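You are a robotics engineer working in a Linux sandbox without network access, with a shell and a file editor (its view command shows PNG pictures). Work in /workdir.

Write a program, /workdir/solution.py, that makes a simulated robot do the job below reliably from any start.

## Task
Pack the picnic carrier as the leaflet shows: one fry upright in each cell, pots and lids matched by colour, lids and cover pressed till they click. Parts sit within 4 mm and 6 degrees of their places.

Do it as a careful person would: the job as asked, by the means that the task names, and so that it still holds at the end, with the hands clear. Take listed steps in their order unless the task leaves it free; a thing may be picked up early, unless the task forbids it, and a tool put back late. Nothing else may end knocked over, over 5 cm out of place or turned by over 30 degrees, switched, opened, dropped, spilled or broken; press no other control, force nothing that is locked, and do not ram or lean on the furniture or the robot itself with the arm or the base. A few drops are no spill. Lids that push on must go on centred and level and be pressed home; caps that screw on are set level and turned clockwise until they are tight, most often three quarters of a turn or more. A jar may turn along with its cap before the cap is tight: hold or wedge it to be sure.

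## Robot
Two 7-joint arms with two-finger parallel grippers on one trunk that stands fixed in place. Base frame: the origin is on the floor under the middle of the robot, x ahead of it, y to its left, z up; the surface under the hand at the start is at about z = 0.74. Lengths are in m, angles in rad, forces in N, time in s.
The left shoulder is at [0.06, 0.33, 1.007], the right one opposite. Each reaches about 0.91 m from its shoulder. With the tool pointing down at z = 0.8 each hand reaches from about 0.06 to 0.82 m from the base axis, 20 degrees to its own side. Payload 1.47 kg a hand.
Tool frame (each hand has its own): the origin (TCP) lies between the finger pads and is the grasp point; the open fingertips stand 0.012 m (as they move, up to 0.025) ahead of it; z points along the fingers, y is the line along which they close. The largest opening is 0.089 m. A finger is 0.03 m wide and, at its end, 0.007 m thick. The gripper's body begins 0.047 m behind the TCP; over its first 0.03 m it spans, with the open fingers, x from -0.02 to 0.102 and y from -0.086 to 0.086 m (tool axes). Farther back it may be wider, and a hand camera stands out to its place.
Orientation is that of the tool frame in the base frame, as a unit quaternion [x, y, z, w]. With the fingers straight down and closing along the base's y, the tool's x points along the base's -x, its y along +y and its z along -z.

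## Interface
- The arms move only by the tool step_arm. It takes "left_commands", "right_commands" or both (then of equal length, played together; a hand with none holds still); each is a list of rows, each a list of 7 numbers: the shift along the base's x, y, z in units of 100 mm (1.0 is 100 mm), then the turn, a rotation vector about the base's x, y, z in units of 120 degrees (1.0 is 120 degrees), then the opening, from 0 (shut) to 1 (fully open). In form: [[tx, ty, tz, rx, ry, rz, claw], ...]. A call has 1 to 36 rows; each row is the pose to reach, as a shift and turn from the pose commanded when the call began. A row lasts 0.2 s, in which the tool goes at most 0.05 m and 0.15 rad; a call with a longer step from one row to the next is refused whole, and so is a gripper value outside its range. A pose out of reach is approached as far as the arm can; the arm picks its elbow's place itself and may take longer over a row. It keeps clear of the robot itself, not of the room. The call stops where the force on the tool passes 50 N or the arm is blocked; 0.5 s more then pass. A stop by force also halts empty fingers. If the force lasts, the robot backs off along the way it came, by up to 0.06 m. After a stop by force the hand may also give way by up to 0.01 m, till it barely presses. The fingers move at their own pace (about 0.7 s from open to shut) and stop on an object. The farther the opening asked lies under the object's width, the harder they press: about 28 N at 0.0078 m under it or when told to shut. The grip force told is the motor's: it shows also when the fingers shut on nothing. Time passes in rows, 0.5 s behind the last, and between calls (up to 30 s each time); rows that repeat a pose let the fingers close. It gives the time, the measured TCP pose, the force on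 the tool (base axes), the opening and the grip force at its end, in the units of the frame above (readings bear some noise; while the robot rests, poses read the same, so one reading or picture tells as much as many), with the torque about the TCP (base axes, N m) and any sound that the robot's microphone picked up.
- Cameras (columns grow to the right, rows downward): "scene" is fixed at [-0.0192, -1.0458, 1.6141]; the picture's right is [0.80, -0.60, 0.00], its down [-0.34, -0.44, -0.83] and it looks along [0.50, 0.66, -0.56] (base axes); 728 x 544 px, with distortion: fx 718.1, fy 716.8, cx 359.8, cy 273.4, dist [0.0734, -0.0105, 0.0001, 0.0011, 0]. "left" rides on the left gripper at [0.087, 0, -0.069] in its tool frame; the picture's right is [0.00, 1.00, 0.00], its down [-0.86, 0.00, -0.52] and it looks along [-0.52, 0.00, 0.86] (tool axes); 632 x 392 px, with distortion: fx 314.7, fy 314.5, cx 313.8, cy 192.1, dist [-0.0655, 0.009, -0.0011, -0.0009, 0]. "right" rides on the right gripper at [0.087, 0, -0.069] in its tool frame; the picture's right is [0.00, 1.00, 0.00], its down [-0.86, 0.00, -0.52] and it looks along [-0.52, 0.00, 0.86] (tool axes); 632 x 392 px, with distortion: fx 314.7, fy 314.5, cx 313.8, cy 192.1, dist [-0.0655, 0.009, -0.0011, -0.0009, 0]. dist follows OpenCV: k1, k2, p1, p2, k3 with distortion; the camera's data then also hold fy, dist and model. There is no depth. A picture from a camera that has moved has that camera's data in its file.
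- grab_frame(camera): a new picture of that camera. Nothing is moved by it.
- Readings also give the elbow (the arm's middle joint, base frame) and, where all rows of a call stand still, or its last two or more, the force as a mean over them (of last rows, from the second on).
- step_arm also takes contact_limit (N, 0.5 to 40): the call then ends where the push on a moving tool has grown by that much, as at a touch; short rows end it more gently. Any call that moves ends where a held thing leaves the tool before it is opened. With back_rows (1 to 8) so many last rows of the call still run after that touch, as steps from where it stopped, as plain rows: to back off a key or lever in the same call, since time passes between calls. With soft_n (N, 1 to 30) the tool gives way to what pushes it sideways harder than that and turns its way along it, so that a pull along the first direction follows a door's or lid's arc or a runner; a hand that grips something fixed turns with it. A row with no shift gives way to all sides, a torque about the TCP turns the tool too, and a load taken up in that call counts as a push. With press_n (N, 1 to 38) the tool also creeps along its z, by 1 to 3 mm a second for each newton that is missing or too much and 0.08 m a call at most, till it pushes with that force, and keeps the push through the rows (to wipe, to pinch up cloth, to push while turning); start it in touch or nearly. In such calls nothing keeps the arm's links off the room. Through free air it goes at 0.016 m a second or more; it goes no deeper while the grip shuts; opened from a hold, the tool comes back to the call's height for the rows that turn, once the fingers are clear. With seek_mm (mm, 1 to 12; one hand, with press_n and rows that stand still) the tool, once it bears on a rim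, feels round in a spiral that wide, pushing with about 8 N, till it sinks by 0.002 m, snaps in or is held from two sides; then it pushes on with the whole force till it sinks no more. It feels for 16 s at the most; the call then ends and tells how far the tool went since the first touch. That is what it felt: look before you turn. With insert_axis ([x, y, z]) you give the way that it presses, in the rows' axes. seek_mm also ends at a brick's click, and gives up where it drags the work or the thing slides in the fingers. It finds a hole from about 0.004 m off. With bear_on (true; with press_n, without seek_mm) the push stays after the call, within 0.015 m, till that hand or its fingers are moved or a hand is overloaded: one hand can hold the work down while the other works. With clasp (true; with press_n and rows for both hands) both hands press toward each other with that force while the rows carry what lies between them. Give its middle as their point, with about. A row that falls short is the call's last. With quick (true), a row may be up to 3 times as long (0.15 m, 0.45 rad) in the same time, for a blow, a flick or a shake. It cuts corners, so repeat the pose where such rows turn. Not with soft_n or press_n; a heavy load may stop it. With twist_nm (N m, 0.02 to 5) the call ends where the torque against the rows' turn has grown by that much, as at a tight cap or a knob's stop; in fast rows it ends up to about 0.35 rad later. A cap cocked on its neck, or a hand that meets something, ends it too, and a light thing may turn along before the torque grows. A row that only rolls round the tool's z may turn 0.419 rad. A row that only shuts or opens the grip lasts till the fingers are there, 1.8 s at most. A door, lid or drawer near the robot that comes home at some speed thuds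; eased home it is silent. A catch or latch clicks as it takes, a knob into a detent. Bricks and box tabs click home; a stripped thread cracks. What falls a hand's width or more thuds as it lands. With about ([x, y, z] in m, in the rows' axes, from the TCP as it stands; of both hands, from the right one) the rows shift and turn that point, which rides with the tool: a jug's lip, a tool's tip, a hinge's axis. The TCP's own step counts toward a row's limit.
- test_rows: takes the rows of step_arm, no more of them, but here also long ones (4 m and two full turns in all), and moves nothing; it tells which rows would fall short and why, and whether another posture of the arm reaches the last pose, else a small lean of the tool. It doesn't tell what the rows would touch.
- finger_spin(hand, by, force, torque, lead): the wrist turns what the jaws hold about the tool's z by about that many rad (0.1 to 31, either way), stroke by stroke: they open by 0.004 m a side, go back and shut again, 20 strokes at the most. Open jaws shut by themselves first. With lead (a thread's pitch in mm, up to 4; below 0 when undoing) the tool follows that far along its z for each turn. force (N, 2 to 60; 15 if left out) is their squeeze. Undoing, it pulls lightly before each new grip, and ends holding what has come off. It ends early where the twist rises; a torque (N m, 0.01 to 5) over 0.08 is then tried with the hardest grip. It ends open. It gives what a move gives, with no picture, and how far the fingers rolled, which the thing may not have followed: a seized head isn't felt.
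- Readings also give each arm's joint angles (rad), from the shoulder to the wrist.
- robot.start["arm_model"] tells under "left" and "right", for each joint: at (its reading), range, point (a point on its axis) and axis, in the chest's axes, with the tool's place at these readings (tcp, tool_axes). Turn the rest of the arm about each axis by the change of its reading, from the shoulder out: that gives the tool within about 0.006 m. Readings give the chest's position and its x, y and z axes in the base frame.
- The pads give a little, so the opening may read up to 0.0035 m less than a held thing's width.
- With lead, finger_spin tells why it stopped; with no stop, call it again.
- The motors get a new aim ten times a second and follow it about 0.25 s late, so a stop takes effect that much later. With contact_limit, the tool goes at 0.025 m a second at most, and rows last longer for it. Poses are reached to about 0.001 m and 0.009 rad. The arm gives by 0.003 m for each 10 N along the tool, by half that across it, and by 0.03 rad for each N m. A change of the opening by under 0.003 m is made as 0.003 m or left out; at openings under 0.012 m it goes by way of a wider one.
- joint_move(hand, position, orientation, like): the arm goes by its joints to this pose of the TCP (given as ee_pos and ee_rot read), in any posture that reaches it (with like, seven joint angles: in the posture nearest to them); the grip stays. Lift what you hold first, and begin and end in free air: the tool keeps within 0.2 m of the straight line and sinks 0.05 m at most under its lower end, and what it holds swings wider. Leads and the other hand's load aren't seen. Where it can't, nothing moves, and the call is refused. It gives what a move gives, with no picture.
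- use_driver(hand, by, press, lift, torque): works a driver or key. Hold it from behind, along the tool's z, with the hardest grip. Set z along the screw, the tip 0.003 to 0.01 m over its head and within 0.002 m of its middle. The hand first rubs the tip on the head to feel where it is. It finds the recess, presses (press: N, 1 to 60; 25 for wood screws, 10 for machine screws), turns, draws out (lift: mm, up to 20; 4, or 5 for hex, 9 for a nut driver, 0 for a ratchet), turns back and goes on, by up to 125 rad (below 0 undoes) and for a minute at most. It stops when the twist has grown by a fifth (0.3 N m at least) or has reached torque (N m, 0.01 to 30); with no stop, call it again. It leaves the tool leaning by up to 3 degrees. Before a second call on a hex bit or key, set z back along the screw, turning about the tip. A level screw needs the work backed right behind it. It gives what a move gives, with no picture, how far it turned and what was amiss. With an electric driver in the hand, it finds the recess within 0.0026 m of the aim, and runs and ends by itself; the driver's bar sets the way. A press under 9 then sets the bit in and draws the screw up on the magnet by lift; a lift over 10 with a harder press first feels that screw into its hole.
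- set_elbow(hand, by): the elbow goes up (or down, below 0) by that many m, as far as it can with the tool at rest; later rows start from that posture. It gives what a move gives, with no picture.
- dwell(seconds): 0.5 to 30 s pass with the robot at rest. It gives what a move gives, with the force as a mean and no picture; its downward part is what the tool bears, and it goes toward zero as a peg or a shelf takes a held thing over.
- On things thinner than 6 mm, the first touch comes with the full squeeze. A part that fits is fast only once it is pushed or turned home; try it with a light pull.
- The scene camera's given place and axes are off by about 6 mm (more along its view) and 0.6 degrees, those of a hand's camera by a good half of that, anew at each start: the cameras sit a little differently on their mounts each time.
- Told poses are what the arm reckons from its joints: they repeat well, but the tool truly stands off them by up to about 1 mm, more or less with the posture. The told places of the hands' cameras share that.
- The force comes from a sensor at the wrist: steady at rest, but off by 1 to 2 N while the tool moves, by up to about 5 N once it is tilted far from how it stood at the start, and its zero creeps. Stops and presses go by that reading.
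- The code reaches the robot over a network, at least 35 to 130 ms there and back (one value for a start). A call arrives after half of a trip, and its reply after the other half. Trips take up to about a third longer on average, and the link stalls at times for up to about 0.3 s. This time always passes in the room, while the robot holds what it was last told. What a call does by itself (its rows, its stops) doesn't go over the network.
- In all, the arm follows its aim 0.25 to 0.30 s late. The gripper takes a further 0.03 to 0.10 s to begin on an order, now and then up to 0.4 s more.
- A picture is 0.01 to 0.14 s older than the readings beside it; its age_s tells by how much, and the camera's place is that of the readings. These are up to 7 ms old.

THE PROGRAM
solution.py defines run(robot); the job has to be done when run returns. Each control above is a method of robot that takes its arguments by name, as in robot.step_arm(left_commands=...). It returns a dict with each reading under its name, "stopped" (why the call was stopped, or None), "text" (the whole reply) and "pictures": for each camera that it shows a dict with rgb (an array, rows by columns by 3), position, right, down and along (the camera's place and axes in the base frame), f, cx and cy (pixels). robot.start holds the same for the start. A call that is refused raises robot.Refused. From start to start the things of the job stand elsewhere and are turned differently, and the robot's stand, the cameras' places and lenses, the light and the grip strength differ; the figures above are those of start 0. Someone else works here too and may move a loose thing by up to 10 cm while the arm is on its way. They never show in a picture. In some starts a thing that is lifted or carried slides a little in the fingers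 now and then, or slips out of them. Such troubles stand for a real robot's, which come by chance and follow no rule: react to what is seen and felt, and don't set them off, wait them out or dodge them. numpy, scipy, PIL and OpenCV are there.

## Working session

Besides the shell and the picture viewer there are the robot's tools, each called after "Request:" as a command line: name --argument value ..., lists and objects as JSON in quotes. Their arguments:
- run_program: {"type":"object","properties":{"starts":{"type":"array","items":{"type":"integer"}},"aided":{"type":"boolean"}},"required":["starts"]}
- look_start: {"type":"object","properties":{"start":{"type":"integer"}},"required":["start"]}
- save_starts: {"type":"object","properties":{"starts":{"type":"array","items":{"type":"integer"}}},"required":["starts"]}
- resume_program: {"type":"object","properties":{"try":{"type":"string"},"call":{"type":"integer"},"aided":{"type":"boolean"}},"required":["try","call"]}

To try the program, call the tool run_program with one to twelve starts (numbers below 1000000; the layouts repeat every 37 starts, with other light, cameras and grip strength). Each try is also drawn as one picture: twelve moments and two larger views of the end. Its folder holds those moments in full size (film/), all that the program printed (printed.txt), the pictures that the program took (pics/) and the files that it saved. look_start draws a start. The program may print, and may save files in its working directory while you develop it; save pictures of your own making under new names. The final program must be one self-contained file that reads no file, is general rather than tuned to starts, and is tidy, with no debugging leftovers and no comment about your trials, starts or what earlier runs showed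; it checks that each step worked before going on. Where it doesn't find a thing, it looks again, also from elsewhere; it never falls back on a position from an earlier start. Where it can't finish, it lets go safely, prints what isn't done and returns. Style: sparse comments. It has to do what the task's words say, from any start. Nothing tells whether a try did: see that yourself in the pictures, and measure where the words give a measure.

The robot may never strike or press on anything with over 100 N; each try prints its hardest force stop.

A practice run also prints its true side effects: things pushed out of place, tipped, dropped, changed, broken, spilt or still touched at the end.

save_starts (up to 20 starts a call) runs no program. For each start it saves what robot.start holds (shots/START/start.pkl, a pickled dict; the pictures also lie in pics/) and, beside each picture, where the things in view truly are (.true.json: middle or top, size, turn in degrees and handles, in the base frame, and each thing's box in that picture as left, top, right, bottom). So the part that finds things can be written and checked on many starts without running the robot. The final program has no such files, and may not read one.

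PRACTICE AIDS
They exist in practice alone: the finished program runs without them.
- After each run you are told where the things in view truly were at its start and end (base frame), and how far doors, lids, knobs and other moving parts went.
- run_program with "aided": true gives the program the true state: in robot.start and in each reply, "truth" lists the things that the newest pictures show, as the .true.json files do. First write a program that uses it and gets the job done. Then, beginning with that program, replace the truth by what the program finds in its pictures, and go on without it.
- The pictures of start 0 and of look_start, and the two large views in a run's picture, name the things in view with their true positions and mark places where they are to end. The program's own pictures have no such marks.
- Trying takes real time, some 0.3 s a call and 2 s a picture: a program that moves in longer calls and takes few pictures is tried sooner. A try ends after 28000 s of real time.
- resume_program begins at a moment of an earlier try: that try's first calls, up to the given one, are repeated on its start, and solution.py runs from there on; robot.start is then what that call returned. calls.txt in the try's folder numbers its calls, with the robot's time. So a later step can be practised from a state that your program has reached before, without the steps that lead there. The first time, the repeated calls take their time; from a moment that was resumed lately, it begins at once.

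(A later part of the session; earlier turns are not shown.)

```bash
cd /workdir && sed -n 38,90p src/20_vision.py; cat src/30_arm.py src/40_plan.py
```

```text
        return q[..., :2] / np.maximum(q[..., 2:], 1.0)

    def scale(self, point):
        """Pixels per mm at a point."""
        return self.K[0, 0] / max(apply(inv(self.T), point)[2], 30)

    def lookup(self, image, uv):
        u, v = (np.clip(uv[..., k] + 0.5, 0, self.size[k] - 1).astype(np.int32) for k in (0, 1))
        return image[v, u]

    def sees(self, uv):
        if "free" not in self.cache:
            free = np.zeros(self.size[::-1], np.uint8)
            free[4:-4, 4:-4] = 1
            for piece in gripper(self.opening)[:6]:
                hull = cv2.convexHull(self.project(apply(self.tool, skin(piece, 999))).astype(np.int32))
                cv2.fillConvexPoly(free, hull, 0)
                cv2.polylines(free, [hull], True, 0, 7)
            self.cache["free"] = free > 0
        return self.lookup(self.cache["free"], uv)

    def colour(self, name, blur=0):
        """How well each pixel agrees with a named colour, from 0 to 255."""
        if (name, blur) not in self.cache:
            self.cache[name, blur] = cv2.blur(self.colour(name), (2 * blur + 1,) * 2) if blur else self.classify(name)
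        return self.cache[name, blur]

    def classify(self, name):
        if "tone" not in self.cache:
            r, g, b = cv2.split(np.log((cv2.GaussianBlur(self.rgb, (0, 0), 0.8) + np.float32(8)) / (self.arm.grey + 8)))
            self.cache["tone"] = np.array([*cv2.cartToPolar(r - g, g - b, angleInDegrees=True), (r + g + b) / 3], np.float16)
        saturation, hue, light = self.cache["tone"].astype(np.float32)
        if name == "white":
            match = ramp(saturation, 0.24, 0.12) * ramp(light + self.shade, -0.25, 0.3)
        elif name == "table":
            match = ramp(saturation, 0.2, 0.12) * ramp(light, -0.75, -0.55)
        else:
            middle, width, low, high = COLOURS[name]
            match = (ramp(abs((hue - middle + 180) % 360 - 180), 1.4 * width, 0.7 * width)
                     * ramp(saturation, 0.7 * low, 1.1 * low) * ramp(saturation, 1.15 * high, 0.9 * high))
        return (match * 255).astype(np.uint8)

    def visible(self, points, things):
        seen = self.sees(self.project(points))
        for shape, T in things:
            if seen.any():
                seen[seen] = ~shape.hides(T, points[seen], self.T[:3, 3])
        return seen

    def edges(self, shape, T, others):
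        """Visible edge points of a shape with their picture normals, colours, and whether they bound it."""
        points, along = apply(T, shape.lines[:, :3]), shape.lines[:, 3:] @ T[:3, :3].T
        colours, outer = shape.line_colours, np.zeros(len(points), bool)
# ---------------------------------------------------------------- arms

def tool(x, y, z, yaw, lean=0.0):
    """A tool pose with the camera toward yaw, leaning so that the camera rises."""
    return pose(x, y, z, yaw, -lean) @ pose(roll=180)


class Arm:
    POSTURE = np.array([-0.2, -0.7, 0, 2.4, 0, 1.5, -0.2])

    def __init__(self, robot, side):
        self.robot, self.side, self.sign = robot, side, 1 if side == "left" else -1
        self.shoulder, self.rest = np.array([60.0, 330 * self.sign, 1007]), tool(330, 400 * self.sign, 1060, 0)
        self.grey, self.floor, self.shunned = None, TABLE, []
        self.wish, self.load, self.hold, self.clicks = SPAN, None, 0.0, 0
        self.read(robot.start)
        self.aim = self.T
        self.camera = inv(self.T) @ camera_pose(robot.start["pictures"][side])

    def read(self, reply):
        def get(key):
            return np.array(reply[f"{self.side}_{key}"], float)

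        self.T = pose(*get("ee_pos") * 1000)
        self.T[:3, :3] = Rotation.from_quat(get("ee_rot")).as_matrix()
        self.width, self.joints = float(get("opening")) * 1000, get("joint angles")
        self.stopped, self.force = reply.get("stopped") or "", get("wrist_force")
        self.clicks += any(line.startswith("heard") and ("snap" in line or "click" in line)
                           for line in reply.get("text", "").splitlines())
        if self.load and self.width < 0.45 * self.hold:
            thing, self.load = self.load, None
            thing.lose()
            self.aim = self.T
            raise Trouble(f"the {thing.name} left the fingers")

    def look(self):
        self.read(self.robot.dwell(seconds=0.5))
        return View(self.robot.grab_frame(camera=self.side)["pictures"][self.side], self)

    def azimuth(self, points):
        return np.arctan2(points[..., 1] - self.shoulder[1], points[..., 0] - self.shoulder[0])

    def slack(self, tools):
        """How much farther the arm could stretch at these tool poses."""
        z = tools[..., :3, 2]
        flange = tools[..., :3, 3] - 246.7 * z - self.shoulder
        along = (flange * z).sum(-1)
        return 648.8 - np.hypot(along, norm(flange - along[..., None] * z, axis=-1) - 76)

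    def bearing(self, tools):
        """The camera's bearing from straight outward; the wrist cannot roll through 180 degrees."""
        x, z = tools[..., :3, 0], tools[..., :3, 2]
        level = x[..., :2] + z[..., :2] * (x[..., 2] / (1 - z[..., 2]))[..., None]
        return (np.arctan2(level[..., 1], level[..., 0]) - self.azimuth(tools[..., :3, 3]) + np.pi) % (2 * np.pi) - np.pi

    def strain(self, tools):
        """How awkward tool poses are; infinite where they are out of reach."""
        slack = np.minimum(self.slack(tools), self.slack(pose(z=45) @ tools) + 4)
        bearing, lean = np.degrees(abs(self.bearing(tools))), np.degrees(np.arccos(np.clip(-tools[:, 2, 2], -1, 1)))
        cost = (lean / 30) ** 2 + (np.maximum(bearing - 100, 0) / 35) ** 2
        cost += (np.maximum(30 - slack, 0) / 15) ** 2 + (np.maximum(slack - 340, 0) / 50) ** 2
        for T in self.shunned:
            near = norm(tools[:, :3, 3] - T[:3, 3], axis=1) < 70
            cost += 4 * near * (norm(tools[:, :3, :3] - T[:3, :3], axis=(1, 2)) < 0.6)
        return np.where((slack > 5) & (slack < 430) & (bearing < 150) & (abs(tools[:, 2, 1]) < 0.45), cost, np.inf)

    def within_reach(self, T, slack=6):
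        inward = -np.array([np.cos(self.azimuth(T[:3, 3])), np.sin(self.azimuth(T[:3, 3]))])
        for _ in range(4):
            T = shifted(T, *inward * max(slack - self.slack(T), 0))
        return T

    def coordinates(self, T):
        """Place, swing of the tool from straight down, and unwound yaw."""
        axis, bearing = np.cross((0, 0, -1), T[:3, 2]), self.bearing(T)
        if T is self.T and abs(bearing) > 2.7:
            bearing += 2 * np.pi * round((self.sign * self.joints[6] - bearing) / (2 * np.pi))
        swing = axis[:2] / max(norm(axis), 1e-9) * np.arctan2(norm(axis), -T[2, 2])
        return np.r_[T[:3, 3], swing, bearing + self.azimuth(T[:3, 3])]

    @staticmethod
    def posed(c):
        T = tool(*c[:3], np.degrees(c[5]))
        T[:3, :3] = rot([c[3], c[4], 0]) @ T[:3, :3]
        return T

    def steps(self, poses, step, turn=0.13):
        """The way through the poses in steps no longer than given."""
        way = [self.coordinates(self.T)]
        for goal in map(self.coordinates, poses):
            change = goal - way[-1]
            count = int(max(norm(change[:3]) / step, (norm(change[3:5]) + abs(change[5])) / turn)) + 1
            way += list(np.linspace(way[-1], goal, count + 1)[1:])
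        return [self.posed(c) for c in way[1:]]

    def commands(self, poses):
        rows = [[*(T - self.aim)[:3, 3] / 100, *rotvec(T @ inv(self.aim)) / np.radians(120), self.wish / SPAN] for T in poses]
        return {f"{self.side}_commands": np.array(rows).tolist()}

    def can(self, *poses):
        """Whether the arm could go through the poses."""
        way = self.steps(poses, 150, 0.5)
        way = [way[i] for i in sorted({int(i) for i in np.linspace(0, len(way) - 1, 36)})]
        try:
            return "short" not in self.robot.test_rows(**self.commands(way))["text"]
        except self.robot.Refused:
            return False

    def play(self, poses, **options):
        try:
            self.read(self.robot.step_arm(**self.commands(poses), **options))
        except self.robot.Refused as refusal:
            self.aim = self.T
            raise Trouble(f"move refused: {refusal}") from None
        # Rows count from the commanded pose, which stands off the measured one while the tool pushes.
        push = -self.force @ (poses[-1] - self.T)[:3, 3] / max(gap(poses[-1], self.T, 0), 1)
        self.aim = poses[-1] if push > 4 and not self.stopped else self.T

    def go(self, *poses, step=45.0, touch=None):
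        """Move through the poses. With touch (N), stop at a push that strong and return True."""
        way, limit = self.steps(poses, step), {"contact_limit": touch} if touch else {}
        way += way[-1:] * 2
        while way:
            count = len(way) if len(way) <= 24 else 22
            self.play(way[:count], **limit)
            if "left the tool" in self.stopped:
                way = self.steps(way[np.argmin([gap(T, self.T, 140) for T in way]):], step)
            elif touch and (self.stopped or self.aim is not self.T):
                return True
            elif self.stopped or gap(self.T, way[count - 1], 60) > 9:
                self.shunned.append(way[-1])
                raise Trouble(f"the {self.side} arm did not get there. {self.stopped}")
            else:
                way = way[count:]
        return False

    def grip(self, opening):
        self.wish = min(opening, SPAN)
        self.play([self.aim] * 2)

    def unwind(self):
        """At rest, bring the joints back to their usual posture."""
        if abs(self.joints - self.POSTURE).max() > 0.5:
            place = {"position": (self.rest[:3, 3] / 1000).tolist(),
                     "orientation": Rotation.from_matrix(self.rest[:3, :3]).as_quat().tolist()}
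            with suppress(self.robot.Refused):
                self.read(self.robot.joint_move(hand=self.side, like=self.POSTURE.tolist(), **place))
                self.aim = self.T

    def aiming(self, point, bearing, lean, distance, aside=0):
        """A tool pose whose camera has a point ahead of it."""
        T = tool(0, 0, 0, np.degrees(self.azimuth(np.array(point))) + bearing, lean)
        return self.within_reach(shifted(T, *(point - apply(T @ self.camera, [aside, 0, distance]))), 25)


# ---------------------------------------------------------------- planning

CORNER, CELLS = np.array([100, -850]), (1100, 1700)


def cells_of(points):
    return tuple(np.clip(points[..., k] - CORNER[k] + 0.5, 0, CELLS[k] - 1).astype(np.int32) for k in (0, 1))


def widen(image, margin):
    for k in range(margin):
        image = cv2.dilate(image, cv2.getStructuringElement(cv2.MORPH_RECT if k % 2 else cv2.MORPH_CROSS, (3, 3)))
    return image


class Relief:
    """Heights of what stands on the table, on a 1 mm grid and widened by several margins."""

    def __init__(self, things, ground):
        height = np.zeros(CELLS, np.float32)
        for chunk in sorted((c for shape, T in things for c in shape.chunks(T)), key=lambda c: c[:, 2].max()):
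            hull = cv2.convexHull(np.round((chunk[:, 1::-1] - CORNER[::-1]) * 8).astype(np.int32))
            cv2.fillConvexPoly(height, hull, chunk[:, 2].max(), shift=3)
        self.maps = {0: np.maximum(height, ground)}
        for last, margin in ((0, 2), (2, 5), (5, 12)):
            self.maps[margin] = widen(self.maps[last], margin - last)

    def rise(self, tools, cloud, margin):
        """How far each tool pose would have to rise for a cloud on the tool to clear everything."""
        points = (tools[..., :3, :3] @ cloud.T).swapaxes(-1, -2) + tools[..., None, :3, 3]
        return (self.maps[margin][cells_of(points)] - points[..., 2]).max(-1)


@cache
def hand(opening, spacing=1):
    """Point clouds of the fingers and of the rest of the hand."""
    parts = gripper(opening)
    return (np.vstack([skin(p, spacing * (6 if k % 3 == 2 else 3)) for k, p in enumerate(parts[:6])]),
            np.vstack([skin(p, spacing * 9) for p in parts[6:]]))


Grips = namedtuple("Grips", "width tools costs")
Spot = namedtuple("Spot", "pose cost seat drop", defaults=(0.0, None, 0.0))
Stop = namedtuple("Stop", "cost tool opening spot")
Plan = namedtuple("Plan", "cost arm width pick place")


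def pinches(shape, width, half, z0, z1, at=np.eye(4), cost=0.0, least=4.0):
    """Grips, in a shape's frame, that close along y on the patch |x| < half, z0 < z < z1 of the frame at."""
    patch = lattice(np.linspace(-half, half, int(half) + 1), [0], np.linspace(z0, z1, int(z1 - z0) + 1))
    weight, depth = apply(inv(at), shape.centre), tip_depth(width)
    tools, costs = [], []
    for pitch in range(0, 360, 15):
        R = pose(pitch=pitch)
        x, _, z = (patch @ R[:3, :3]).T
        wx, _, wz = weight @ R[:3, :3]
        for tip, side in product(z.min() + np.array([4, 5.5, 7, 8.3, 10, 12, 15, 18, 22, 27]), wx + np.arange(-48, 49, 3)):
            inset = np.minimum(tip - z, 15 - abs(x - side))
            if inset.max() > least - 0.01:
                touched = inset > 0
                lever = np.hypot(x[touched].mean() - wx, 0.3 * (z[touched].mean() - wz))
                tools.append(at @ R @ pose(side, 0, tip - depth))
                costs.append(cost + 14 / inset.max() + 4 / np.sqrt(touched.sum() + 1) + (lever / 22) ** 2
                             + (tip - z.min()) / 60 + abs(x[touched].mean() - side) / 20)
    return Grips(width, np.array(tools), np.array(costs))


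@cache
def grips_of(shape):
    across, along = pose(yaw=90), pose(0, 31, 31, roll=90)
    if shape in POTS.values():
        return [pinches(shape, 43.5, 0, 25, 41)]
    if shape in LIDS.values():
        return [pinches(shape, 50.4, 0, 1, 11)]
    if shape in (LONG, SHORT):
        return [pinches(shape, 2.8, shape.half[0], 0, 50)]
    if shape is SHAKER:
        return [pinches(shape, 34, 0, 2, 65)]
    if shape is FRY:
        return [pinches(shape, 19.3, 7.5, 5, 71, least=6.5)]
    if shape is ICE:
        return [pinches(shape, 20.2, 24, 3, 59), pinches(shape, 54, 7, 3, 59, across, 1), pinches(shape, 62, 24, 24, 38, along, 1)]
    if shape is COVER:
        return [pinches(shape, 15.5, 36, 84, 103), pinches(shape, 77, 5, 84, 103, across, 2)]
    walls = [pinches(shape, 5, 47, 5, 50, pose(y=s * 31.8)) for s in (-1, 1)]
    walls += [pinches(shape, 5, 30, 5, 50, pose(x=s * 48.3) @ across, 1) for s in (-1, 1)]
    return [*walls, pinches(shape, 69, 48, 3, 49)]


def pokes(height):
    """Poses of the shut fingers whose lowest edge is 3 mm over a point on the z axis."""
    leans = [(yaw, lean) for yaw in range(0, 360, 30) for lean in (0, 12, 24, 36)]
    tools = [tool(0, 0, height + 3, yaw, lean) @ pose(15 * (lean > 0), 0, -tip_depth(0)) for yaw, lean in leans]
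    return Grips(0.0, np.array(tools), np.array([lean / 12 for _, lean in leans]))


def variants(shape, spots):
    """The spots in all the turns that look alike."""
    return [spot._replace(pose=spot.pose @ twin) for spot in spots for twin in shape.twins]


class Stops:
    """The tool poses at which grips meet a shape at one of several spots."""

    def __init__(self, arm, shape, grips, spots, relief, gaps):
        self.shape, self.width, self.spots, self.relief, self.gaps = shape, grips.width, spots, relief, gaps
        poses = np.array([spot.pose for spot in spots]).reshape(-1, 4, 4)
        self.grip, self.spot = np.nonzero(grips.tools[:, :3, 2] @ poses[:, 2, :3].T < -0.48)
        self.tools = poses[self.spot] @ grips.tools[self.grip]
        self.costs = arm.strain(self.tools) + np.array([spot.cost for spot in spots])[self.spot]
        self.costs += 0.15 * abs(arm.bearing(self.tools) - arm.bearing(arm.T))
        for cloud, margin in zip(hand(round(self.width), 99), (0, 5)):
            fine = np.isfinite(self.costs)
            self.costs[fine] += np.where(relief.rise(self.tools[fine], cloud, margin) > -1.5 - margin, np.inf, 0)
        self.bounds = np.full(len(grips.tools), np.inf)
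        np.minimum.at(self.bounds, self.grip, self.costs)

    def crowding(self, T, at, opening):
        fingers, body = hand(round(opening))
        fingers = np.vstack([fingers, hand(round(self.width), 2)[0]])
        if self.relief.rise(T, fingers, 0) > -1.5 or self.relief.rise(T, body, 5) > -5:
            return np.inf
        whole = np.vstack([*hand(round(opening), 2), hand(round(self.width) + 3, 2)[0] + (0, 0, 1.5)])
        if self.shape.hides(at, apply(T, whole), T[:3, 3] + (0, 0, 1e6), clear=True).any():
            return np.inf
        return np.dot([self.relief.rise(T, fingers, 2) > -1.5, self.relief.rise(T, fingers, 5) > -1.5,
                       self.relief.rise(T, body, 12) > -12], [2, 0.6, 1.2])

    def best(self, grip):
        best = Stop(np.inf, None, None, None)
        for i in sorted(np.nonzero((self.grip == grip) & np.isfinite(self.costs))[0], key=self.costs.__getitem__):
            for k, spare in enumerate(self.gaps):
                if self.costs[i] + k < best.cost:
                    opening, spot = float(np.clip(self.width + spare, 13 * (spare > 0), SPAN)), self.spots[self.spot[i]]
                    cost = self.costs[i] + k + self.crowding(self.tools[i], spot.pose, opening)
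                    best = Stop(cost, self.tools[i], opening, spot) if cost < best.cost else best
        return best


WIDE, NARROW = (15, 9), (9, 5)


def best_plan(arms, shape, starts, goals, relief):
    """The best way to take a shape at one of the starts to one of the goals; arms maps each arm to a cost."""
    trials, best = [], Plan(np.inf, None, None, None, None)
    starts, goals = variants(shape, starts), variants(shape, goals)
    for arm, grips in product(arms, grips_of(shape)):
        pick = Stops(arm, shape, grips, starts, relief, WIDE)
        usable = np.nonzero(np.isfinite(pick.bounds))[0]
        place = Stops(arm, shape, Grips(grips.width, grips.tools[usable], None), goals, relief, NARROW)
        trials += [(cost + pick.bounds[g] + place.bounds[k], cost, arm, pick, g, place, k)
                   for k, (g, cost) in enumerate(zip(usable, grips.costs[usable] + arms[arm]))]
    for bound, cost, arm, pick, g, place, k in sorted(trials, key=lambda t: t[0])[:1200]:
        if bound >= best.cost:
            break
        last = place.best(k)
        first = pick.best(g) if cost + pick.bounds[g] + last.cost < best.cost else None
        if first and cost + first.cost + last.cost < best.cost:
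            best = Plan(cost + first.cost + last.cost, arm, pick.width, first, last)
    return best


def route(arm, goal, relief, cloud, cruise):
    """Poses on an arch over everything between the tool and its goal, with the cloud no lower than cruise midway."""
    start, end = arm.coordinates(arm.T), arm.coordinates(goal)
    length = norm(end[:2] - start[:2])
    share = np.linspace(0, 1, int(max(length / 20, (abs(end[5] - start[5]) + norm(end[3:5] - start[3:5])) / 0.12)) + 2)
    tools = np.array([arm.posed(start + (end - start) * s) for s in share])
    for _ in range(3):
        low = np.array([apply(T, cloud)[:, 2].min() for T in tools])
        midway = np.where(np.minimum(share, 1 - share) * length > 70, cruise - low, 0)
        need = tools[:, 2, 3] + np.maximum.reduce([relief.rise(tools, cloud, 12) + 12, midway, 0 * low])
        tools[:, 2, 3] = arch(need)
        tools = np.array([arm.within_reach(T, 4) for T in tools])
    return [*tools, goal]


def arch(heights):
    """The lowest concave curve over the heights."""
    out, index = heights.copy(), np.arange(len(heights))
    for i, j in combinations(index, 2):
        out[i:j] = np.maximum(out[i:j], np.interp(index[i:j], (i, j), heights[[i, j]]))
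    return out
```

```bash
cd /workdir && cat src/50_scene.py
```

```text
# ---------------------------------------------------------------- the things on the table

WORKSPACE = 300, 1020, -650, 650
FOUND = 0.45


class Thing:
    """A thing whose pose is kept relative to what carries it; seats are its places in its home's frame."""

    def __init__(self, name, shape, home=None, seats=(), entry=26, drops=(0,)):
        self.name, self.shape, self.home, self.seats, self.entry, self.drops = name, shape, home, seats, entry, drops
        self.carrier = self.local = self.seat = self.last = None

    @property
    def T(self):
        if self.carrier is None:
            return self.local
        return None if (T := self.carrier.T) is None else T @ self.local

    @property
    def centre(self):
        return apply(self.T, self.shape.centre)

    def put(self, T, carrier=None, seat=None):
        self.carrier, self.local, self.seat = carrier, T if carrier is None else inv(carrier.T) @ T, seat

    def lose(self):
        self.last = self.last if self.T is None else self.centre
        self.put(None)

    def rides(self, other):
        return self is other or isinstance(self.carrier, Thing) and self.carrier.rides(other)


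def around(point, reach):
    return point[0] - reach, point[0] + reach, point[1] - reach, point[1] + reach


class Scene:
    """Where everything is, as far as the pictures tell."""

    def __init__(self):
        self.base, self.leaflet = Thing("base", BASE), Thing("leaflet", LEAFLET)
        self.tray, self.rack = Thing("tray", TRAY), Thing("rack", RACK)
        self.pots = [Thing(f"{c} pot", POTS[c], self.base, [pose(x, 37, 6)]) for c, x in RINGS.items()]
        self.lids = [Thing(f"{c} lid", LIDS[c], pot, [pose(z=34)], 14, [3]) for c, pot in zip(RINGS, self.pots)]
        self.shaker = Thing("shaker", SHAKER, self.base, [pose(53.5, -40.5, 6)])
        self.ice = Thing("ice pack", ICE, self.base, [pose(53.5, -3.5, 6)])
        self.holder = Thing("holder", HOLDER, self.base, [pose(-30, -27.5, 6)])
        self.long = Thing("long divider", LONG, self.holder, [pose(z=4)], 52)
        grooves = [pose(x, 0, 4, 90) for x in (-16.5, 16.5)]
        self.shorts = [Thing("short divider", SHORT, self.holder, grooves, 56, [10, 14, 18]) for _ in grooves]
        cells = [pose(x, y, 4) for x in (0, -33, 33) for y in (-16.5, 16.5)]
        self.fries = [Thing("fry", FRY, self.holder, cells, 57, [0, 6, 12, 18]) for _ in cells]
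        self.cover = Thing("cover", COVER, self.base, [pose(z=16)], 19, [2])
        self.parts = [*self.pots, *self.lids, self.shaker, self.ice, self.holder, self.long, *self.shorts,
                      *self.fries, self.cover]
        self.things = [self.base, self.leaflet, self.tray, self.rack, *self.parts]
        self.floor = TABLE
        self.bare = self.clutter = np.zeros(CELLS, bool)

    def others(self, thing=None):
        """Shapes and poses of everything but a thing and what it carries."""
        return [(t.shape, t.T) for t in self.things if t.T is not None and not t.rides(thing)]

    def model(self, thing):
        """A thing's shape with what sits firmly in it, and the loose things that it carries."""
        riders = [t for t in self.parts if t is not thing and t.T is not None and t.rides(thing)]
        firm = [t for t in riders if t.shape not in (FRY, LONG, SHORT)]
        shape = thing.shape.joined([(t.shape, inv(thing.T) @ t.T) for t in firm]) if firm else thing.shape
        return shape, [(t.shape, t.T) for t in riders if t not in firm]

    def relief(self, without=None):
        return Relief(self.others(without), np.float32(self.floor) + np.float32(100) * self.clutter)

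    def find(self, thing, views, area, rests=None, floor=0.0, loose=False, beat=0.0):
        """Search an area for a thing; returns how well it was seen, or 0 if no better than beat."""
        stances = [thing.shape.resting(rest, self.floor + floor) for rest in rests or thing.shape.rests[:1]]
        T, q = search(self.model(thing)[0], views, self.others(thing), area, stances, loose, self.bare)
        if q < max(beat, 0.52 if thing is self.base else 0.36 if thing is self.cover else FOUND):
            return 0.0
        thing.put(T)
        return q

    def relocate(self, thing, views, area):
        """Search for a thing that may have fallen, onto the table, onto something else or into its place."""
        q = self.find(thing, views, area, thing.shape.rests)
        for floor in (10, 25, 50) if q < 0.7 else ():
            q = self.find(thing, views, around(thing.last, 130), thing.shape.rests, floor, True, q + 0.05) or q
        places = [(spot.pose, thing.home, spot.seat) for spot in self.goals(thing, [0])]
        places += [(spot.pose, self.rack, None) for spot in self.slots(thing)]
        for place, carrier, seat in places:
            spread = freedom((3, 3, 4), (5, 5, 5 if thing.shape.spin else 0))
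            T, better = fit(thing.shape, place, best_views(thing.shape, place, views), self.others(thing), spread)
            if better > max(q, FOUND):
                q = better
                thing.put(T, carrier, seat if apart(thing.shape, T, place) < 7 else None)
        return q

    def find_all(self, views):
        """Look for everything that has no pose yet; returns what is still missing."""
        for thing in (self.leaflet, self.cover, self.tray, self.holder, self.rack, self.ice, self.shaker,
                      *self.pots, *self.lids):
            if thing.T is None:
                self.find(thing, views, WORKSPACE)
        for fry in self.fries if self.tray.T is not None else ():
            if fry.T is None and self.find(fry, views, around(self.tray.centre, 115), floor=12.5):
                fry.put(fry.T, self.tray)
        if self.long.T is None and self.rack.T is not None:
            def support(T):
                at = T @ pose(0, 40, 6)
                return fit(LONG, at, best_views(LONG, at, views), self.others(), freedom((0.3, 2, 1), (0, 0, 1), at))[1]

            self.rack.put(max((self.rack.T @ twin for twin in RACK.twins), key=support))
            for divider, y in zip((self.long, *self.shorts), (40, 0, -40)):
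                divider.put(self.rack.T @ pose(0, y, 6), self.rack)
        return [thing for thing in self.things if thing.T is None]

    def chart(self, views):
        """Map the bare table top, and what stands on it without being part of the job."""
        xs, ys = (CORNER[k] + np.arange(2, CELLS[k], 4) for k in (0, 1))
        grid = np.stack(np.meshgrid(xs, ys, self.floor, indexing="ij"), -1)[:, :, 0]
        plain = np.zeros(grid.shape[:2], bool)
        for view in views:
            uv = view.project(grid)
            plain |= (view.lookup(view.colour("table", 1), uv) > 128) & view.sees(uv)
        known = widen(Relief(self.others(), np.float32(0)).maps[12][2::4, 2::4], 5) > 0
        deep = np.nonzero(plain[:, abs(ys - self.base.T[1, 3]) < 300].mean(1) > 0.2)[0]
        wide = np.nonzero(plain[deep].mean(0) > 0.2)[0]
        top = np.zeros(plain.shape, np.uint8)
        top[deep[0] + 2:deep[-1], wide[0] + 2:wide[-1] - 2] = 1
        bare = top * cv2.morphologyEx((plain | known).astype(np.uint8), cv2.MORPH_CLOSE, np.ones((3, 3)))
        clutter = cv2.morphologyEx(top - bare, cv2.MORPH_OPEN, np.ones((7, 7)))
        self.bare, self.clutter = (np.kron(m, np.ones((4, 4), np.uint8)) > 0 for m in (bare, clutter))

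    def refit(self, thing, views, shift=6.0, turn=4.0, least=0.8 * FOUND):
        """Adjust a thing's pose to the pictures; returns how well they show it there, or 0."""
        (shape, loose), start = self.model(thing), thing.shape.levelled(thing.T)
        if thing.carrier is self.rack:
            start, spread = thing.T, freedom((3, 2, 0.5), (3, 0, 2), thing.T)
        elif thing.shape is FRY and thing.seat is not None:
            spread = freedom((5, 5, 2), (8, 8, 12))
        elif thing.seat is not None:
            spread = freedom((shift, shift, 0), (0, 0, turn))
        elif start is None:
            start, spread = thing.T, freedom(shift, 2 * turn)
        else:
            spread = freedom((shift, shift, 0.8), (0.3, 0.3, turn))
            if abs(apply(start, shape.corners)[:, 2].min() - self.floor) < 4:
                start = shape.resting(start, self.floor)
        T, q = fit(shape, thing.T if start is None else start, views, self.others(thing) + loose, spread)
        if q < least:
            return 0.0
        thing.put(T, thing.carrier, thing.seat)
        return q

    def shown(self, thing, views):
        """The largest share of a thing's outline that one of the pictures should show."""
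        points = apply(thing.T, thing.shape.corners[thing.shape.corners[:, 2] > 2])
        return max(view.visible(points, self.others(thing)).mean() for view in views)

    def follow(self, thing, views):
        """Refit a thing, or find where it has been moved to; returns how well it was seen, or 0."""
        if thing.seat is not None:
            return self.refit(thing, views, 2, 2)
        q = self.refit(thing, views)
        if q > 0.52:
            return q
        height = apply(thing.T, thing.shape.corners)[:, 2].min() - self.floor
        axes = [2] if not thing.shape.spin else [0, 1, 2]
        rest = max(thing.shape.rests, key=lambda rest: -norm(rest[2, axes] - thing.T[2, axes]))
        for floor in [height, 0] if height > 4 else [0]:
            q = self.find(thing, views, around(thing.centre, 125), [rest], floor, beat=q + 0.1) or q
        return q

    def update(self, views, point, reach=230):
        """Bring the things that stand on the table near a point up to date."""
        for thing in self.things:
            if thing.carrier is None and thing.T is not None and thing is not self.leaflet:
                if norm(thing.centre[:2] - point[:2]) < reach and self.shown(thing, views) > 0.7:
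                    self.follow(thing, views)

    def starts(self, thing):
        """Where a thing can be gripped; a divider in its rack gives way by tilting."""
        if thing.carrier is not self.rack:
            return [Spot(thing.T)]
        return [Spot(thing.T @ pose(z=44, roll=tilt) @ pose(z=-44), 3 * (tilt != 0) + (tilt / 5) ** 2)
                for tilt in range(-24, 25, 4)]

    def goals(self, thing, drops=None):
        """Where a thing may be let go in its home; the inner cells are best filled first."""
        taken = [other.seat for other in self.parts if other is not thing and other.seats is thing.seats]
        return [Spot(thing.home.T @ seat @ pose(z=drop), 0.08 * (drop - thing.drops[0]) + 0.8 * (k > 1), k, drop)
                for k, seat in enumerate(thing.seats) if k not in taken for drop in drops or thing.drops]

    def slots(self, thing):
        """The places in the rack that are free for a thing."""
        slots = [self.rack.T @ pose(0, y, 6) for y in (-40, 0, 40)] if thing.shape in (LONG, SHORT) else []
        return [Spot(T) for T in slots if not intrudes(thing.shape, T, self.others(thing), RACK)]

    def parking(self, thing):
        """Where a thing can be put down and gripped anew."""
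        if thing.shape in (LONG, SHORT):
            return self.slots(thing)
        free = self.bare & (self.relief(thing).maps[0] < self.floor + 1)
        room = cv2.distanceTransform(free.astype(np.uint8), cv2.DIST_L2, 5)[::10, ::10] - norm(thing.shape.half[:2])
        xs, ys = np.meshgrid(*(CORNER[k] + np.arange(0, CELLS[k], 10) for k in (0, 1)), indexing="ij")
        spots = []
        for x, y in (thing.T[:2, 3], (500, 0)):
            merit = np.minimum(room, 70) - 0.15 * np.hypot(xs - x, ys - y) - 1e3 * (room < 14)
            i = np.unravel_index(merit.argmax(), merit.shape)
            for rest in thing.shape.rests if merit[i] > -500 else ():
                for yaw in range(0, 360, 45) if thing.shape.spin or abs(rest[2, 2]) < 0.5 else [0]:
                    T = thing.shape.resting(pose(yaw=yaw) @ rest, self.floor)
                    spots.append(Spot(shifted(T, *(np.array([xs[i], ys[i]]) - apply(T, thing.shape.centre)[:2]))))
        return spots
```

```bash
cd /workdir && cat src/60_job.py
```

```text
# ---------------------------------------------------------------- the job

def cloud_of(arm):
    """Points on the hand and on what it holds, in the tool frame."""
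    cloud = [*hand(round(arm.width), 2), hand(round(arm.width if arm.load else arm.wish), 2)[0]]
    if arm.load:
        low, high = arm.load.shape.centre - arm.load.shape.half, arm.load.shape.centre + arm.load.shape.half
        box = [(low[0], high[0], low[1], high[1], z) for z in (low[2], high[2])]
        cloud.append(apply(arm.load.local, skin(box, 9)))
    return np.vstack(cloud)


def over(T, other):
    """T at the height of another pose."""
    return shifted(T, z=other[2, 3] - T[2, 3])


class Job(Scene):
    def __init__(self, robot):
        super().__init__()
        self.arms = [Arm(robot, "left"), Arm(robot, "right")]
        self.active = None

    # moving

    def use(self, arm):
        if self.active is not arm:
            self.park()
        self.active, self.floor = arm, arm.floor

    def park(self):
        if arm := self.active:
            self.travel(arm, arm.rest)
            arm.unwind()
            self.active = None

    def clear_of(self, arm, T):
        """The pose T, raised until the hand and its load are clear of everything."""
        relief = self.relief(arm.load)
        for _ in range(2):
            T = arm.within_reach(shifted(T, z=max(relief.rise(T, cloud_of(arm), 12) + 12, 0)), 4)
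        return T

    def travel(self, arm, goal):
        """Rise clear of everything and move over it to a clear pose at or above the goal."""
        start = self.clear_of(arm, arm.T)
        if start[2, 3] > arm.T[2, 3] + 2:
            arm.go(arm.within_reach(shifted(arm.T, z=min(40, start[2, 3] - arm.T[2, 3])), 2), start, step=20)
        goal, cruise = self.clear_of(arm, goal), self.floor + (20 if arm.load else 115)
        if gap(arm.T, goal) > 3:
            arm.go(*route(arm, goal, self.relief(arm.load), cloud_of(arm), cruise), step=30 if arm.load else 45)

    def descend(self, arm, T, touch, slow=6):
        """Go straight down to T until something is touched; returns how far short of T the tool stopped."""
        height = max(arm.T[2, 3] - T[2, 3], 0)
        if gap(arm.T, over(T, arm.T)) > 3:
            arm.go(arm.within_reach(over(T, arm.T), 1), step=20)
        heights = [height, *np.arange(height, slow, -5), *np.arange(min(slow, height), 0, -2), 0]
        arm.go(*(arm.within_reach(shifted(T, z=h), 1) for h in heights), step=8, touch=touch)
        return arm.T[2, 3] - T[2, 3]

    def back_off(self, arm, height):
        arm.go(arm.within_reach(shifted(arm.T, z=height), 1), step=12)

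    # looking

    def sweep_table(self, shift=0):
        self.park()
        views = []
        for arm in self.arms:
            for x, y in (540, 380), (720, 350), (720, 40), (540, 70):
                T = tool(0, 0, 0, 0, 31)
                point = np.array([x - shift, (y + 2 * shift) * arm.sign, TABLE])
                arm.go(arm.within_reach(shifted(T, *(point - apply(T @ arm.camera, [0, 0, 410])))))
                views.append(arm.look())
            arm.grey = table_grey(views[-4:]) if arm.grey is None else arm.grey
            arm.go(arm.rest)
            arm.unwind()
        return views

    def survey(self):
        for arm in self.arms[::-1]:
            arm.go(shifted(arm.T, z=max(1050 - arm.T[2, 3], 0)), arm.rest)
            arm.unwind()
        views = self.sweep_table()
        if not self.find(self.base, views, WORKSPACE):
            views += self.sweep_table(50)
            if not self.find(self.base, views, WORKSPACE):
                raise Trouble("the base is not to be seen")
        self.find(self.leaflet, views, WORKSPACE)
        for arm in self.arms:
            self.use(arm)
            close = []
            for bearing, lean, distance, aside in ((110, 0, 250, 70), (20, 20, 300, -120), (0, 10, 300, 120),
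                                                   (-80, 0, 230, -60), (-145, 0, 280, 0)):
                self.travel(arm, arm.aiming(self.base.centre, arm.sign * bearing, lean, distance, arm.sign * aside))
                close.append(arm.look())
            T, _ = calibrate(arm, close, self.base.T, [])
            self.base.put(T)
            arm.floor = T[2, 3]
        for view in views:
            view.cache.clear()
        self.floor = np.mean([arm.floor for arm in self.arms])
        self.find(self.leaflet, views, WORKSPACE)
        if self.find_all(views):
            views += self.sweep_table(50)
            for thing in self.find_all(views):
                thing.last = self.base.centre
        self.chart(views)

    def circle(self, point, distance=280):
        """Pictures of a point from three sides."""
        arm = min(self.arms, key=lambda a: (not a.load, norm(point - a.shoulder) - 80 * (a is self.active)))
        self.use(arm)
        views = []
        for bearing in sorted((-100, 0, 100), reverse=bool(arm.bearing(arm.T) > 0)):
            self.travel(arm, arm.aiming(np.r_[point[:2], self.floor + 20], bearing, 0 if bearing else 5, distance))
            views.append(arm.look())
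        return views

    def recover(self, thing):
        """Find a thing that is not where it was thought to be."""
        for wide in False, True:
            views = self.sweep_table() if wide else self.circle(thing.last)
            self.update(views, thing.last)
            if self.relocate(thing, views, WORKSPACE if wide else around(thing.last, 190)):
                return
        raise Trouble(f"the {thing.name} is not to be seen")

    def check_home(self, thing, view):
        """Refit what a thing is to go into."""
        if not self.follow(self.base, [view]):
            if not self.follow(self.base, self.circle(self.base.centre, 330)):
                raise Trouble("the base is not to be seen")
        elif thing.home is not self.base:
            self.refit(thing.home, [view], 1.2, 1.2, 0.7)

    def check_grip(self, arm, view):
        """Refit the held thing, which may have slid in the fingers."""
        def refit(shift, turn):
            spread = freedom((shift, 0.6, shift), (0.6, turn, 0.6), arm.T)
            return fit(thing.shape, thing.T, [view], self.others(thing), spread)

        thing = arm.load
        T, q = refit(1.3, 1.5)
        if q < 0.7:
            slid, better = refit(12, 22)
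            T, q = (slid, better) if better > max(q + 0.22, 0.45) else (T, q)
        if q > 0.3:
            thing.put(T, arm)

    # handling

    def choose(self, thing):
        """The best way to move a thing: home if it can be, else to where it can be gripped anew."""
        arms = {arm: 0.8 * (arm is not self.active) for arm in self.arms}
        relief, starts, goals = self.relief(thing), self.starts(thing), self.goals(thing)
        best = best_plan(arms, thing.shape, starts, goals, relief)
        least = best.cost - 8
        for spot in self.parking(thing) if least > 10 else ():
            there = best_plan(arms, thing.shape, starts, [spot], relief)
            if there.cost < least and apart(thing.shape, spot.pose, thing.T) > 15:
                onward = best_plan(arms, thing.shape, [spot], goals, relief).cost
                aimless = 100 + angle(spot.pose[:3, 2], goals[0].pose[:3, 2]) + 20 * RANDOM.random()
                if there.cost + min(onward, aimless) < least:
                    best, least = there, there.cost + min(onward, aimless)
        if best.arm is None:
            raise Trouble(f"no grip on the {thing.name}")
        return best

    @staticmethod
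    def vantage(thing, T):
        """A pose behind a grip from which the camera sees the thing well."""
        if T[2, 0] < -0.1 or T[2, 0] > 0.6:
            T = tool(*thing.centre, np.degrees(np.arctan2(T[1, 0], T[0, 0])), 30 * (T[2, 0] > 0))
        return T @ pose(z=apply(inv(T), thing.centre)[2] - 55 - 1.1 * thing.shape.radius)

    def study(self, thing, arm, vantage):
        """Look at a thing from close by; returns whether it was where it was thought to be."""
        views, before = [], thing.T
        if thing.shape in (LONG, SHORT):
            self.travel(arm, min((vantage @ pose(y=y) for y in (-75, 75)), key=lambda T: -arm.slack(T)))
            views.append(arm.look())
        self.travel(arm, vantage)
        views.append(arm.look())
        self.update(views, arm.T[:3, 3])
        if not self.follow(thing, views):
            thing.lose()
            raise Trouble(f"the {thing.name} is not where it was")
        return apart(thing.shape, before, thing.T) < 12

    def take(self, thing, choose):
        """Look at a thing and grip it by the plan that choose gives."""
        seen = None
        for _ in range(8):
            plan = choose(thing)
            arm, pick, place = plan.arm, plan.pick.tool, plan.place.tool
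            if arm is self.active and abs(arm.joints[2]) > 1.2:
                self.park()
            self.use(arm)
            vantage, lifted, lowering = (arm.within_reach(T, 4) for T in (
                self.vantage(thing, pick), shifted(pick, z=60), shifted(place, z=60)))
            if not arm.can(vantage, lifted, pick, lifted, lowering, place):
                arm.shunned.append(place if arm.can(vantage, lifted, pick) else pick)
                continue
            arm.wish = plan.pick.opening
            if seen is arm:
                break
            seen = arm if self.study(thing, arm, vantage) else None
        else:
            raise Trouble(f"no way to the {thing.name}")
        self.travel(arm, pick)
        if self.descend(arm, pick, 5, 2) > 2:
            arm.shunned.append(pick)
            raise Trouble(f"something is in the way of the {thing.name}")
        arm.grip(0)
        if abs(arm.width - plan.width) > min(4.5, 0.55 * plan.width):
            arm.grip(plan.pick.opening)
            arm.shunned.append(pick)
            raise Trouble(f"the grip on the {thing.name} missed")
        return plan

    def lift(self, thing):
        """Pick a thing up; returns the spot that it is meant for."""
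        plan = self.take(thing, self.choose)
        arm, local = plan.arm, inv(plan.pick.tool) @ plan.pick.spot.pose
        leaving = plan.pick.spot.pose[:3, 2] if thing.carrier is self.rack else np.array([0, 0, 1])
        thing.put(arm.T @ local, arm)
        arm.load, arm.hold = thing, arm.width
        arm.go(arm.within_reach(shifted(arm.T, *16 * leaving), 1), step=8)
        return plan.place.spot

    def placing(self, arm, spots):
        """How to bring the held thing to one of the spots with the grip as it is."""
        thing = arm.load
        grips = Grips(arm.width, inv(thing.local)[None], None)
        return Stops(arm, thing.shape, grips, spots, self.relief(thing), NARROW).best(0)

    def release(self, arm, opening, T, carrier=None, seat=None):
        thing, arm.load = arm.load, None
        thing.put(T, carrier, seat)
        arm.grip(opening)

    def set_down(self, arm, spot=None):
        """Put the held thing down, at the given spot if that can be."""
        thing = arm.load
        stop = self.placing(arm, [spot] if spot else [])
        if stop.tool is None:
            stop = self.placing(arm, variants(thing.shape, self.parking(thing)))
        if stop.tool is None:
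            raise Trouble(f"no place to put the {thing.name} down")
        self.travel(arm, stop.tool)
        self.descend(arm, shifted(stop.tool, z=-6), 3, 14)
        self.release(arm, stop.opening, stop.spot.pose, self.rack if thing.shape in (LONG, SHORT) else None)

    def hover(self, arm):
        """Bring the held thing just over its place, by sight; returns the stop there, or None."""
        thing = arm.load
        stop = self.placing(arm, variants(thing.shape, self.goals(thing)))
        for _ in range(6):
            if stop.tool is None:
                break
            local = inv(thing.home.T) @ stop.spot.pose
            if gap(arm.T, over(stop.tool, arm.T), 100) > 8:
                self.travel(arm, stop.tool)
            entry = shifted(stop.tool, z=thing.entry - stop.spot.drop)
            if arm.T[2, 3] > entry[2, 3] + 12 and arm.checked:
                self.descend(arm, entry, 5, 0)
            view = arm.look()
            self.check_grip(arm, view)
            self.check_home(thing, view)
            stop, arm.checked = self.placing(arm, [stop.spot._replace(pose=thing.home.T @ local)]), True
            if stop.tool is None:
                stop = self.placing(arm, variants(thing.shape, self.goals(thing)))
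            elif gap(arm.T, over(stop.tool, arm.T), 100) < 8 and arm.T[2, 3] < entry[2, 3] + 14:
                return stop
        return None

    def insert(self, arm):
        """Bring the held thing home; returns whether it went in."""
        thing, arm.checked = arm.load, False
        for x, y in (0, 0), (0, 0), (1.5, 0), (-1.5, 0), (0, 1.5), (0, -1.5), (3.2, 0), (-3.2, 0):
            if (stop := self.hover(arm)) is None:
                break
            across, drop = stop.tool[:2, 1], stop.spot.drop
            target = shifted(stop.tool, *(y * across + x * across[::-1] * (-1, 1)), -3)
            short = self.descend(arm, target, 4) - 3
            if short + drop < max(thing.entry - 15, 7):
                self.release(arm, stop.opening, shifted(stop.spot.pose, z=-drop), thing.home, stop.spot.seat)
                return True
            self.back_off(arm, max(thing.entry - drop - short, 6))
        return False

    def press(self, thing, force):
        """Press on the middle of a thing's top; returns how far above its seat it stayed, roughly."""
        grips = pokes(thing.shape.centre[2] + thing.shape.half[2])
        relief, spots, stops = self.relief(thing), variants(thing.shape, [Spot(thing.T)]), []
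        for arm in self.arms:
            options = Stops(arm, thing.shape, grips, spots, relief, [0])
            stops += [(options.best(g), grips.costs[g] + 6 * (arm is not self.active), arm)
                      for g in np.argsort(options.bounds + grips.costs)[:6]]
        stop, _, arm = min(stops, key=lambda s: s[0].cost + s[1])
        if stop.tool is None:
            raise Trouble(f"the {thing.name} cannot be reached")
        self.use(arm)
        self.travel(arm, shifted(stop.tool, z=thing.drops[-1] + 8))
        arm.grip(0)
        self.descend(arm, shifted(stop.tool, z=-6 - force), force, force + 10)
        proud = arm.T[2, 3] - stop.tool[2, 3] + 3
        arm.go(arm.within_reach(shifted(stop.tool, z=10), 1), step=10)
        return proud

    def fasten(self, thing):
        """Press a thing home if it needs that; returns whether it is."""
        if thing.shape is SHORT:
            return any(self.press(thing, force) < 2.5 for force in (6, 14))
        for force in (24, 34) if thing in (*self.lids, self.cover) else ():
            self.press(thing, force)
            if any(arm.clicks for arm in self.arms):
                break
        else:
            return thing not in (*self.lids, self.cover)
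        return True

    def inspect(self, thing):
        """Whether pictures show a thing at its seat."""
        arm = self.active
        self.travel(arm, self.vantage(thing, arm.T))
        view = arm.look()
        self.check_home(thing, view)
        if self.refit(thing, [view], 2, 2):
            return True
        views = self.circle(thing.centre, 220)
        return self.follow(self.base, views) and self.refit(thing, views, 2, 2, 0.25)

    def pack(self, thing):
        """Bring a thing home, whatever state it is in; returns whether that worked."""
        for attempt in range(10):
            arm = thing.carrier if thing.carrier in self.arms else None
            try:
                if attempt and self.active:
                    self.back_off(self.active, 25)
                if thing.T is None:
                    self.recover(thing)
                if thing.seat is None:
                    spot = None if arm else self.lift(thing)
                    for arm in self.arms:
                        arm.clicks = 0
                    if spot and spot.seat is None or not self.insert(thing.carrier):
                        self.set_down(thing.carrier, spot if spot and spot.seat is None else None)
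                        continue
                if self.fasten(thing) and self.inspect(thing):
                    return True
                thing.lose()
                raise Trouble(f"the {thing.name} does not sit right")
            except Trouble as trouble:
                print(trouble)
        return False

    def draw_near(self):
        """Slide the carrier by its holder toward the arm that serves the rack, if it is at the end of its reach."""
        def slack(point):
            return arm.slack(tool(*point[:2], self.floor + 140, 0))

        def choose(holder):
            plan = best_plan({a: 0 for a in self.arms}, HOLDER, [Spot(holder.T)], [Spot(holder.T)], self.relief(holder))
            if plan.arm is None:
                raise Trouble("no grip on the holder")
            return plan

        arm = min(self.arms, key=lambda a: norm(self.long.centre - a.shoulder))
        centre = self.holder.centre
        if slack(centre) > 12:
            return
        rim = apply(self.base.T, pieces(outline(91, 72, 0), 6)[:, :3])
        taken = ~self.bare | (self.relief(self.base).maps[12] > self.floor + 1)
        shifts = [length * np.array([np.cos(a), np.sin(a), 0]) for length in range(20, 260, 10)
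                  for a in arm.azimuth(centre) + np.pi + np.radians(np.arange(-75, 76, 15))]
        shifts = [s for s in shifts
                  if all(taken[cells_of(rim + s * k)].sum() <= taken[cells_of(rim)].sum() for k in np.linspace(0, 1, 15))]
        if shifts:
            shift = max(shifts, key=lambda s: min(slack(centre + s), 45) - 0.1 * norm(s))
            arm = self.take(self.holder, choose).arm
            start = arm.T
            arm.go(shifted(start, *shift), step=5, touch=18)
            self.base.put(shifted(self.base.T, *(arm.T - start)[:3, 3]))
            arm.grip(arm.width + 10)
            self.inspect(self.holder)

    def work(self):
        """Pack the parts in the leaflet's order; returns those that are not done."""
        todo = list(self.parts)
        try:
            self.survey()
            while todo:
                if todo[0] is self.long:
                    self.draw_near()
                if todo[0].shape is FRY:
                    todo[:-1] = sorted(todo[:-1], key=lambda fry: np.inf if fry.T is None else fry.centre[0])
                if not self.pack(todo[0]):
                    break
                todo.pop(0)
        except Trouble as trouble:
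            print(trouble)
        with suppress(Trouble):
            if self.active and self.active.load:
                self.set_down(self.active)
        with suppress(Trouble):
            self.park()
        return todo


def run(robot):
    left = Job(robot).work()
    print("not done: " + ", ".join(thing.name for thing in left) if left else "the carrier is packed")
```

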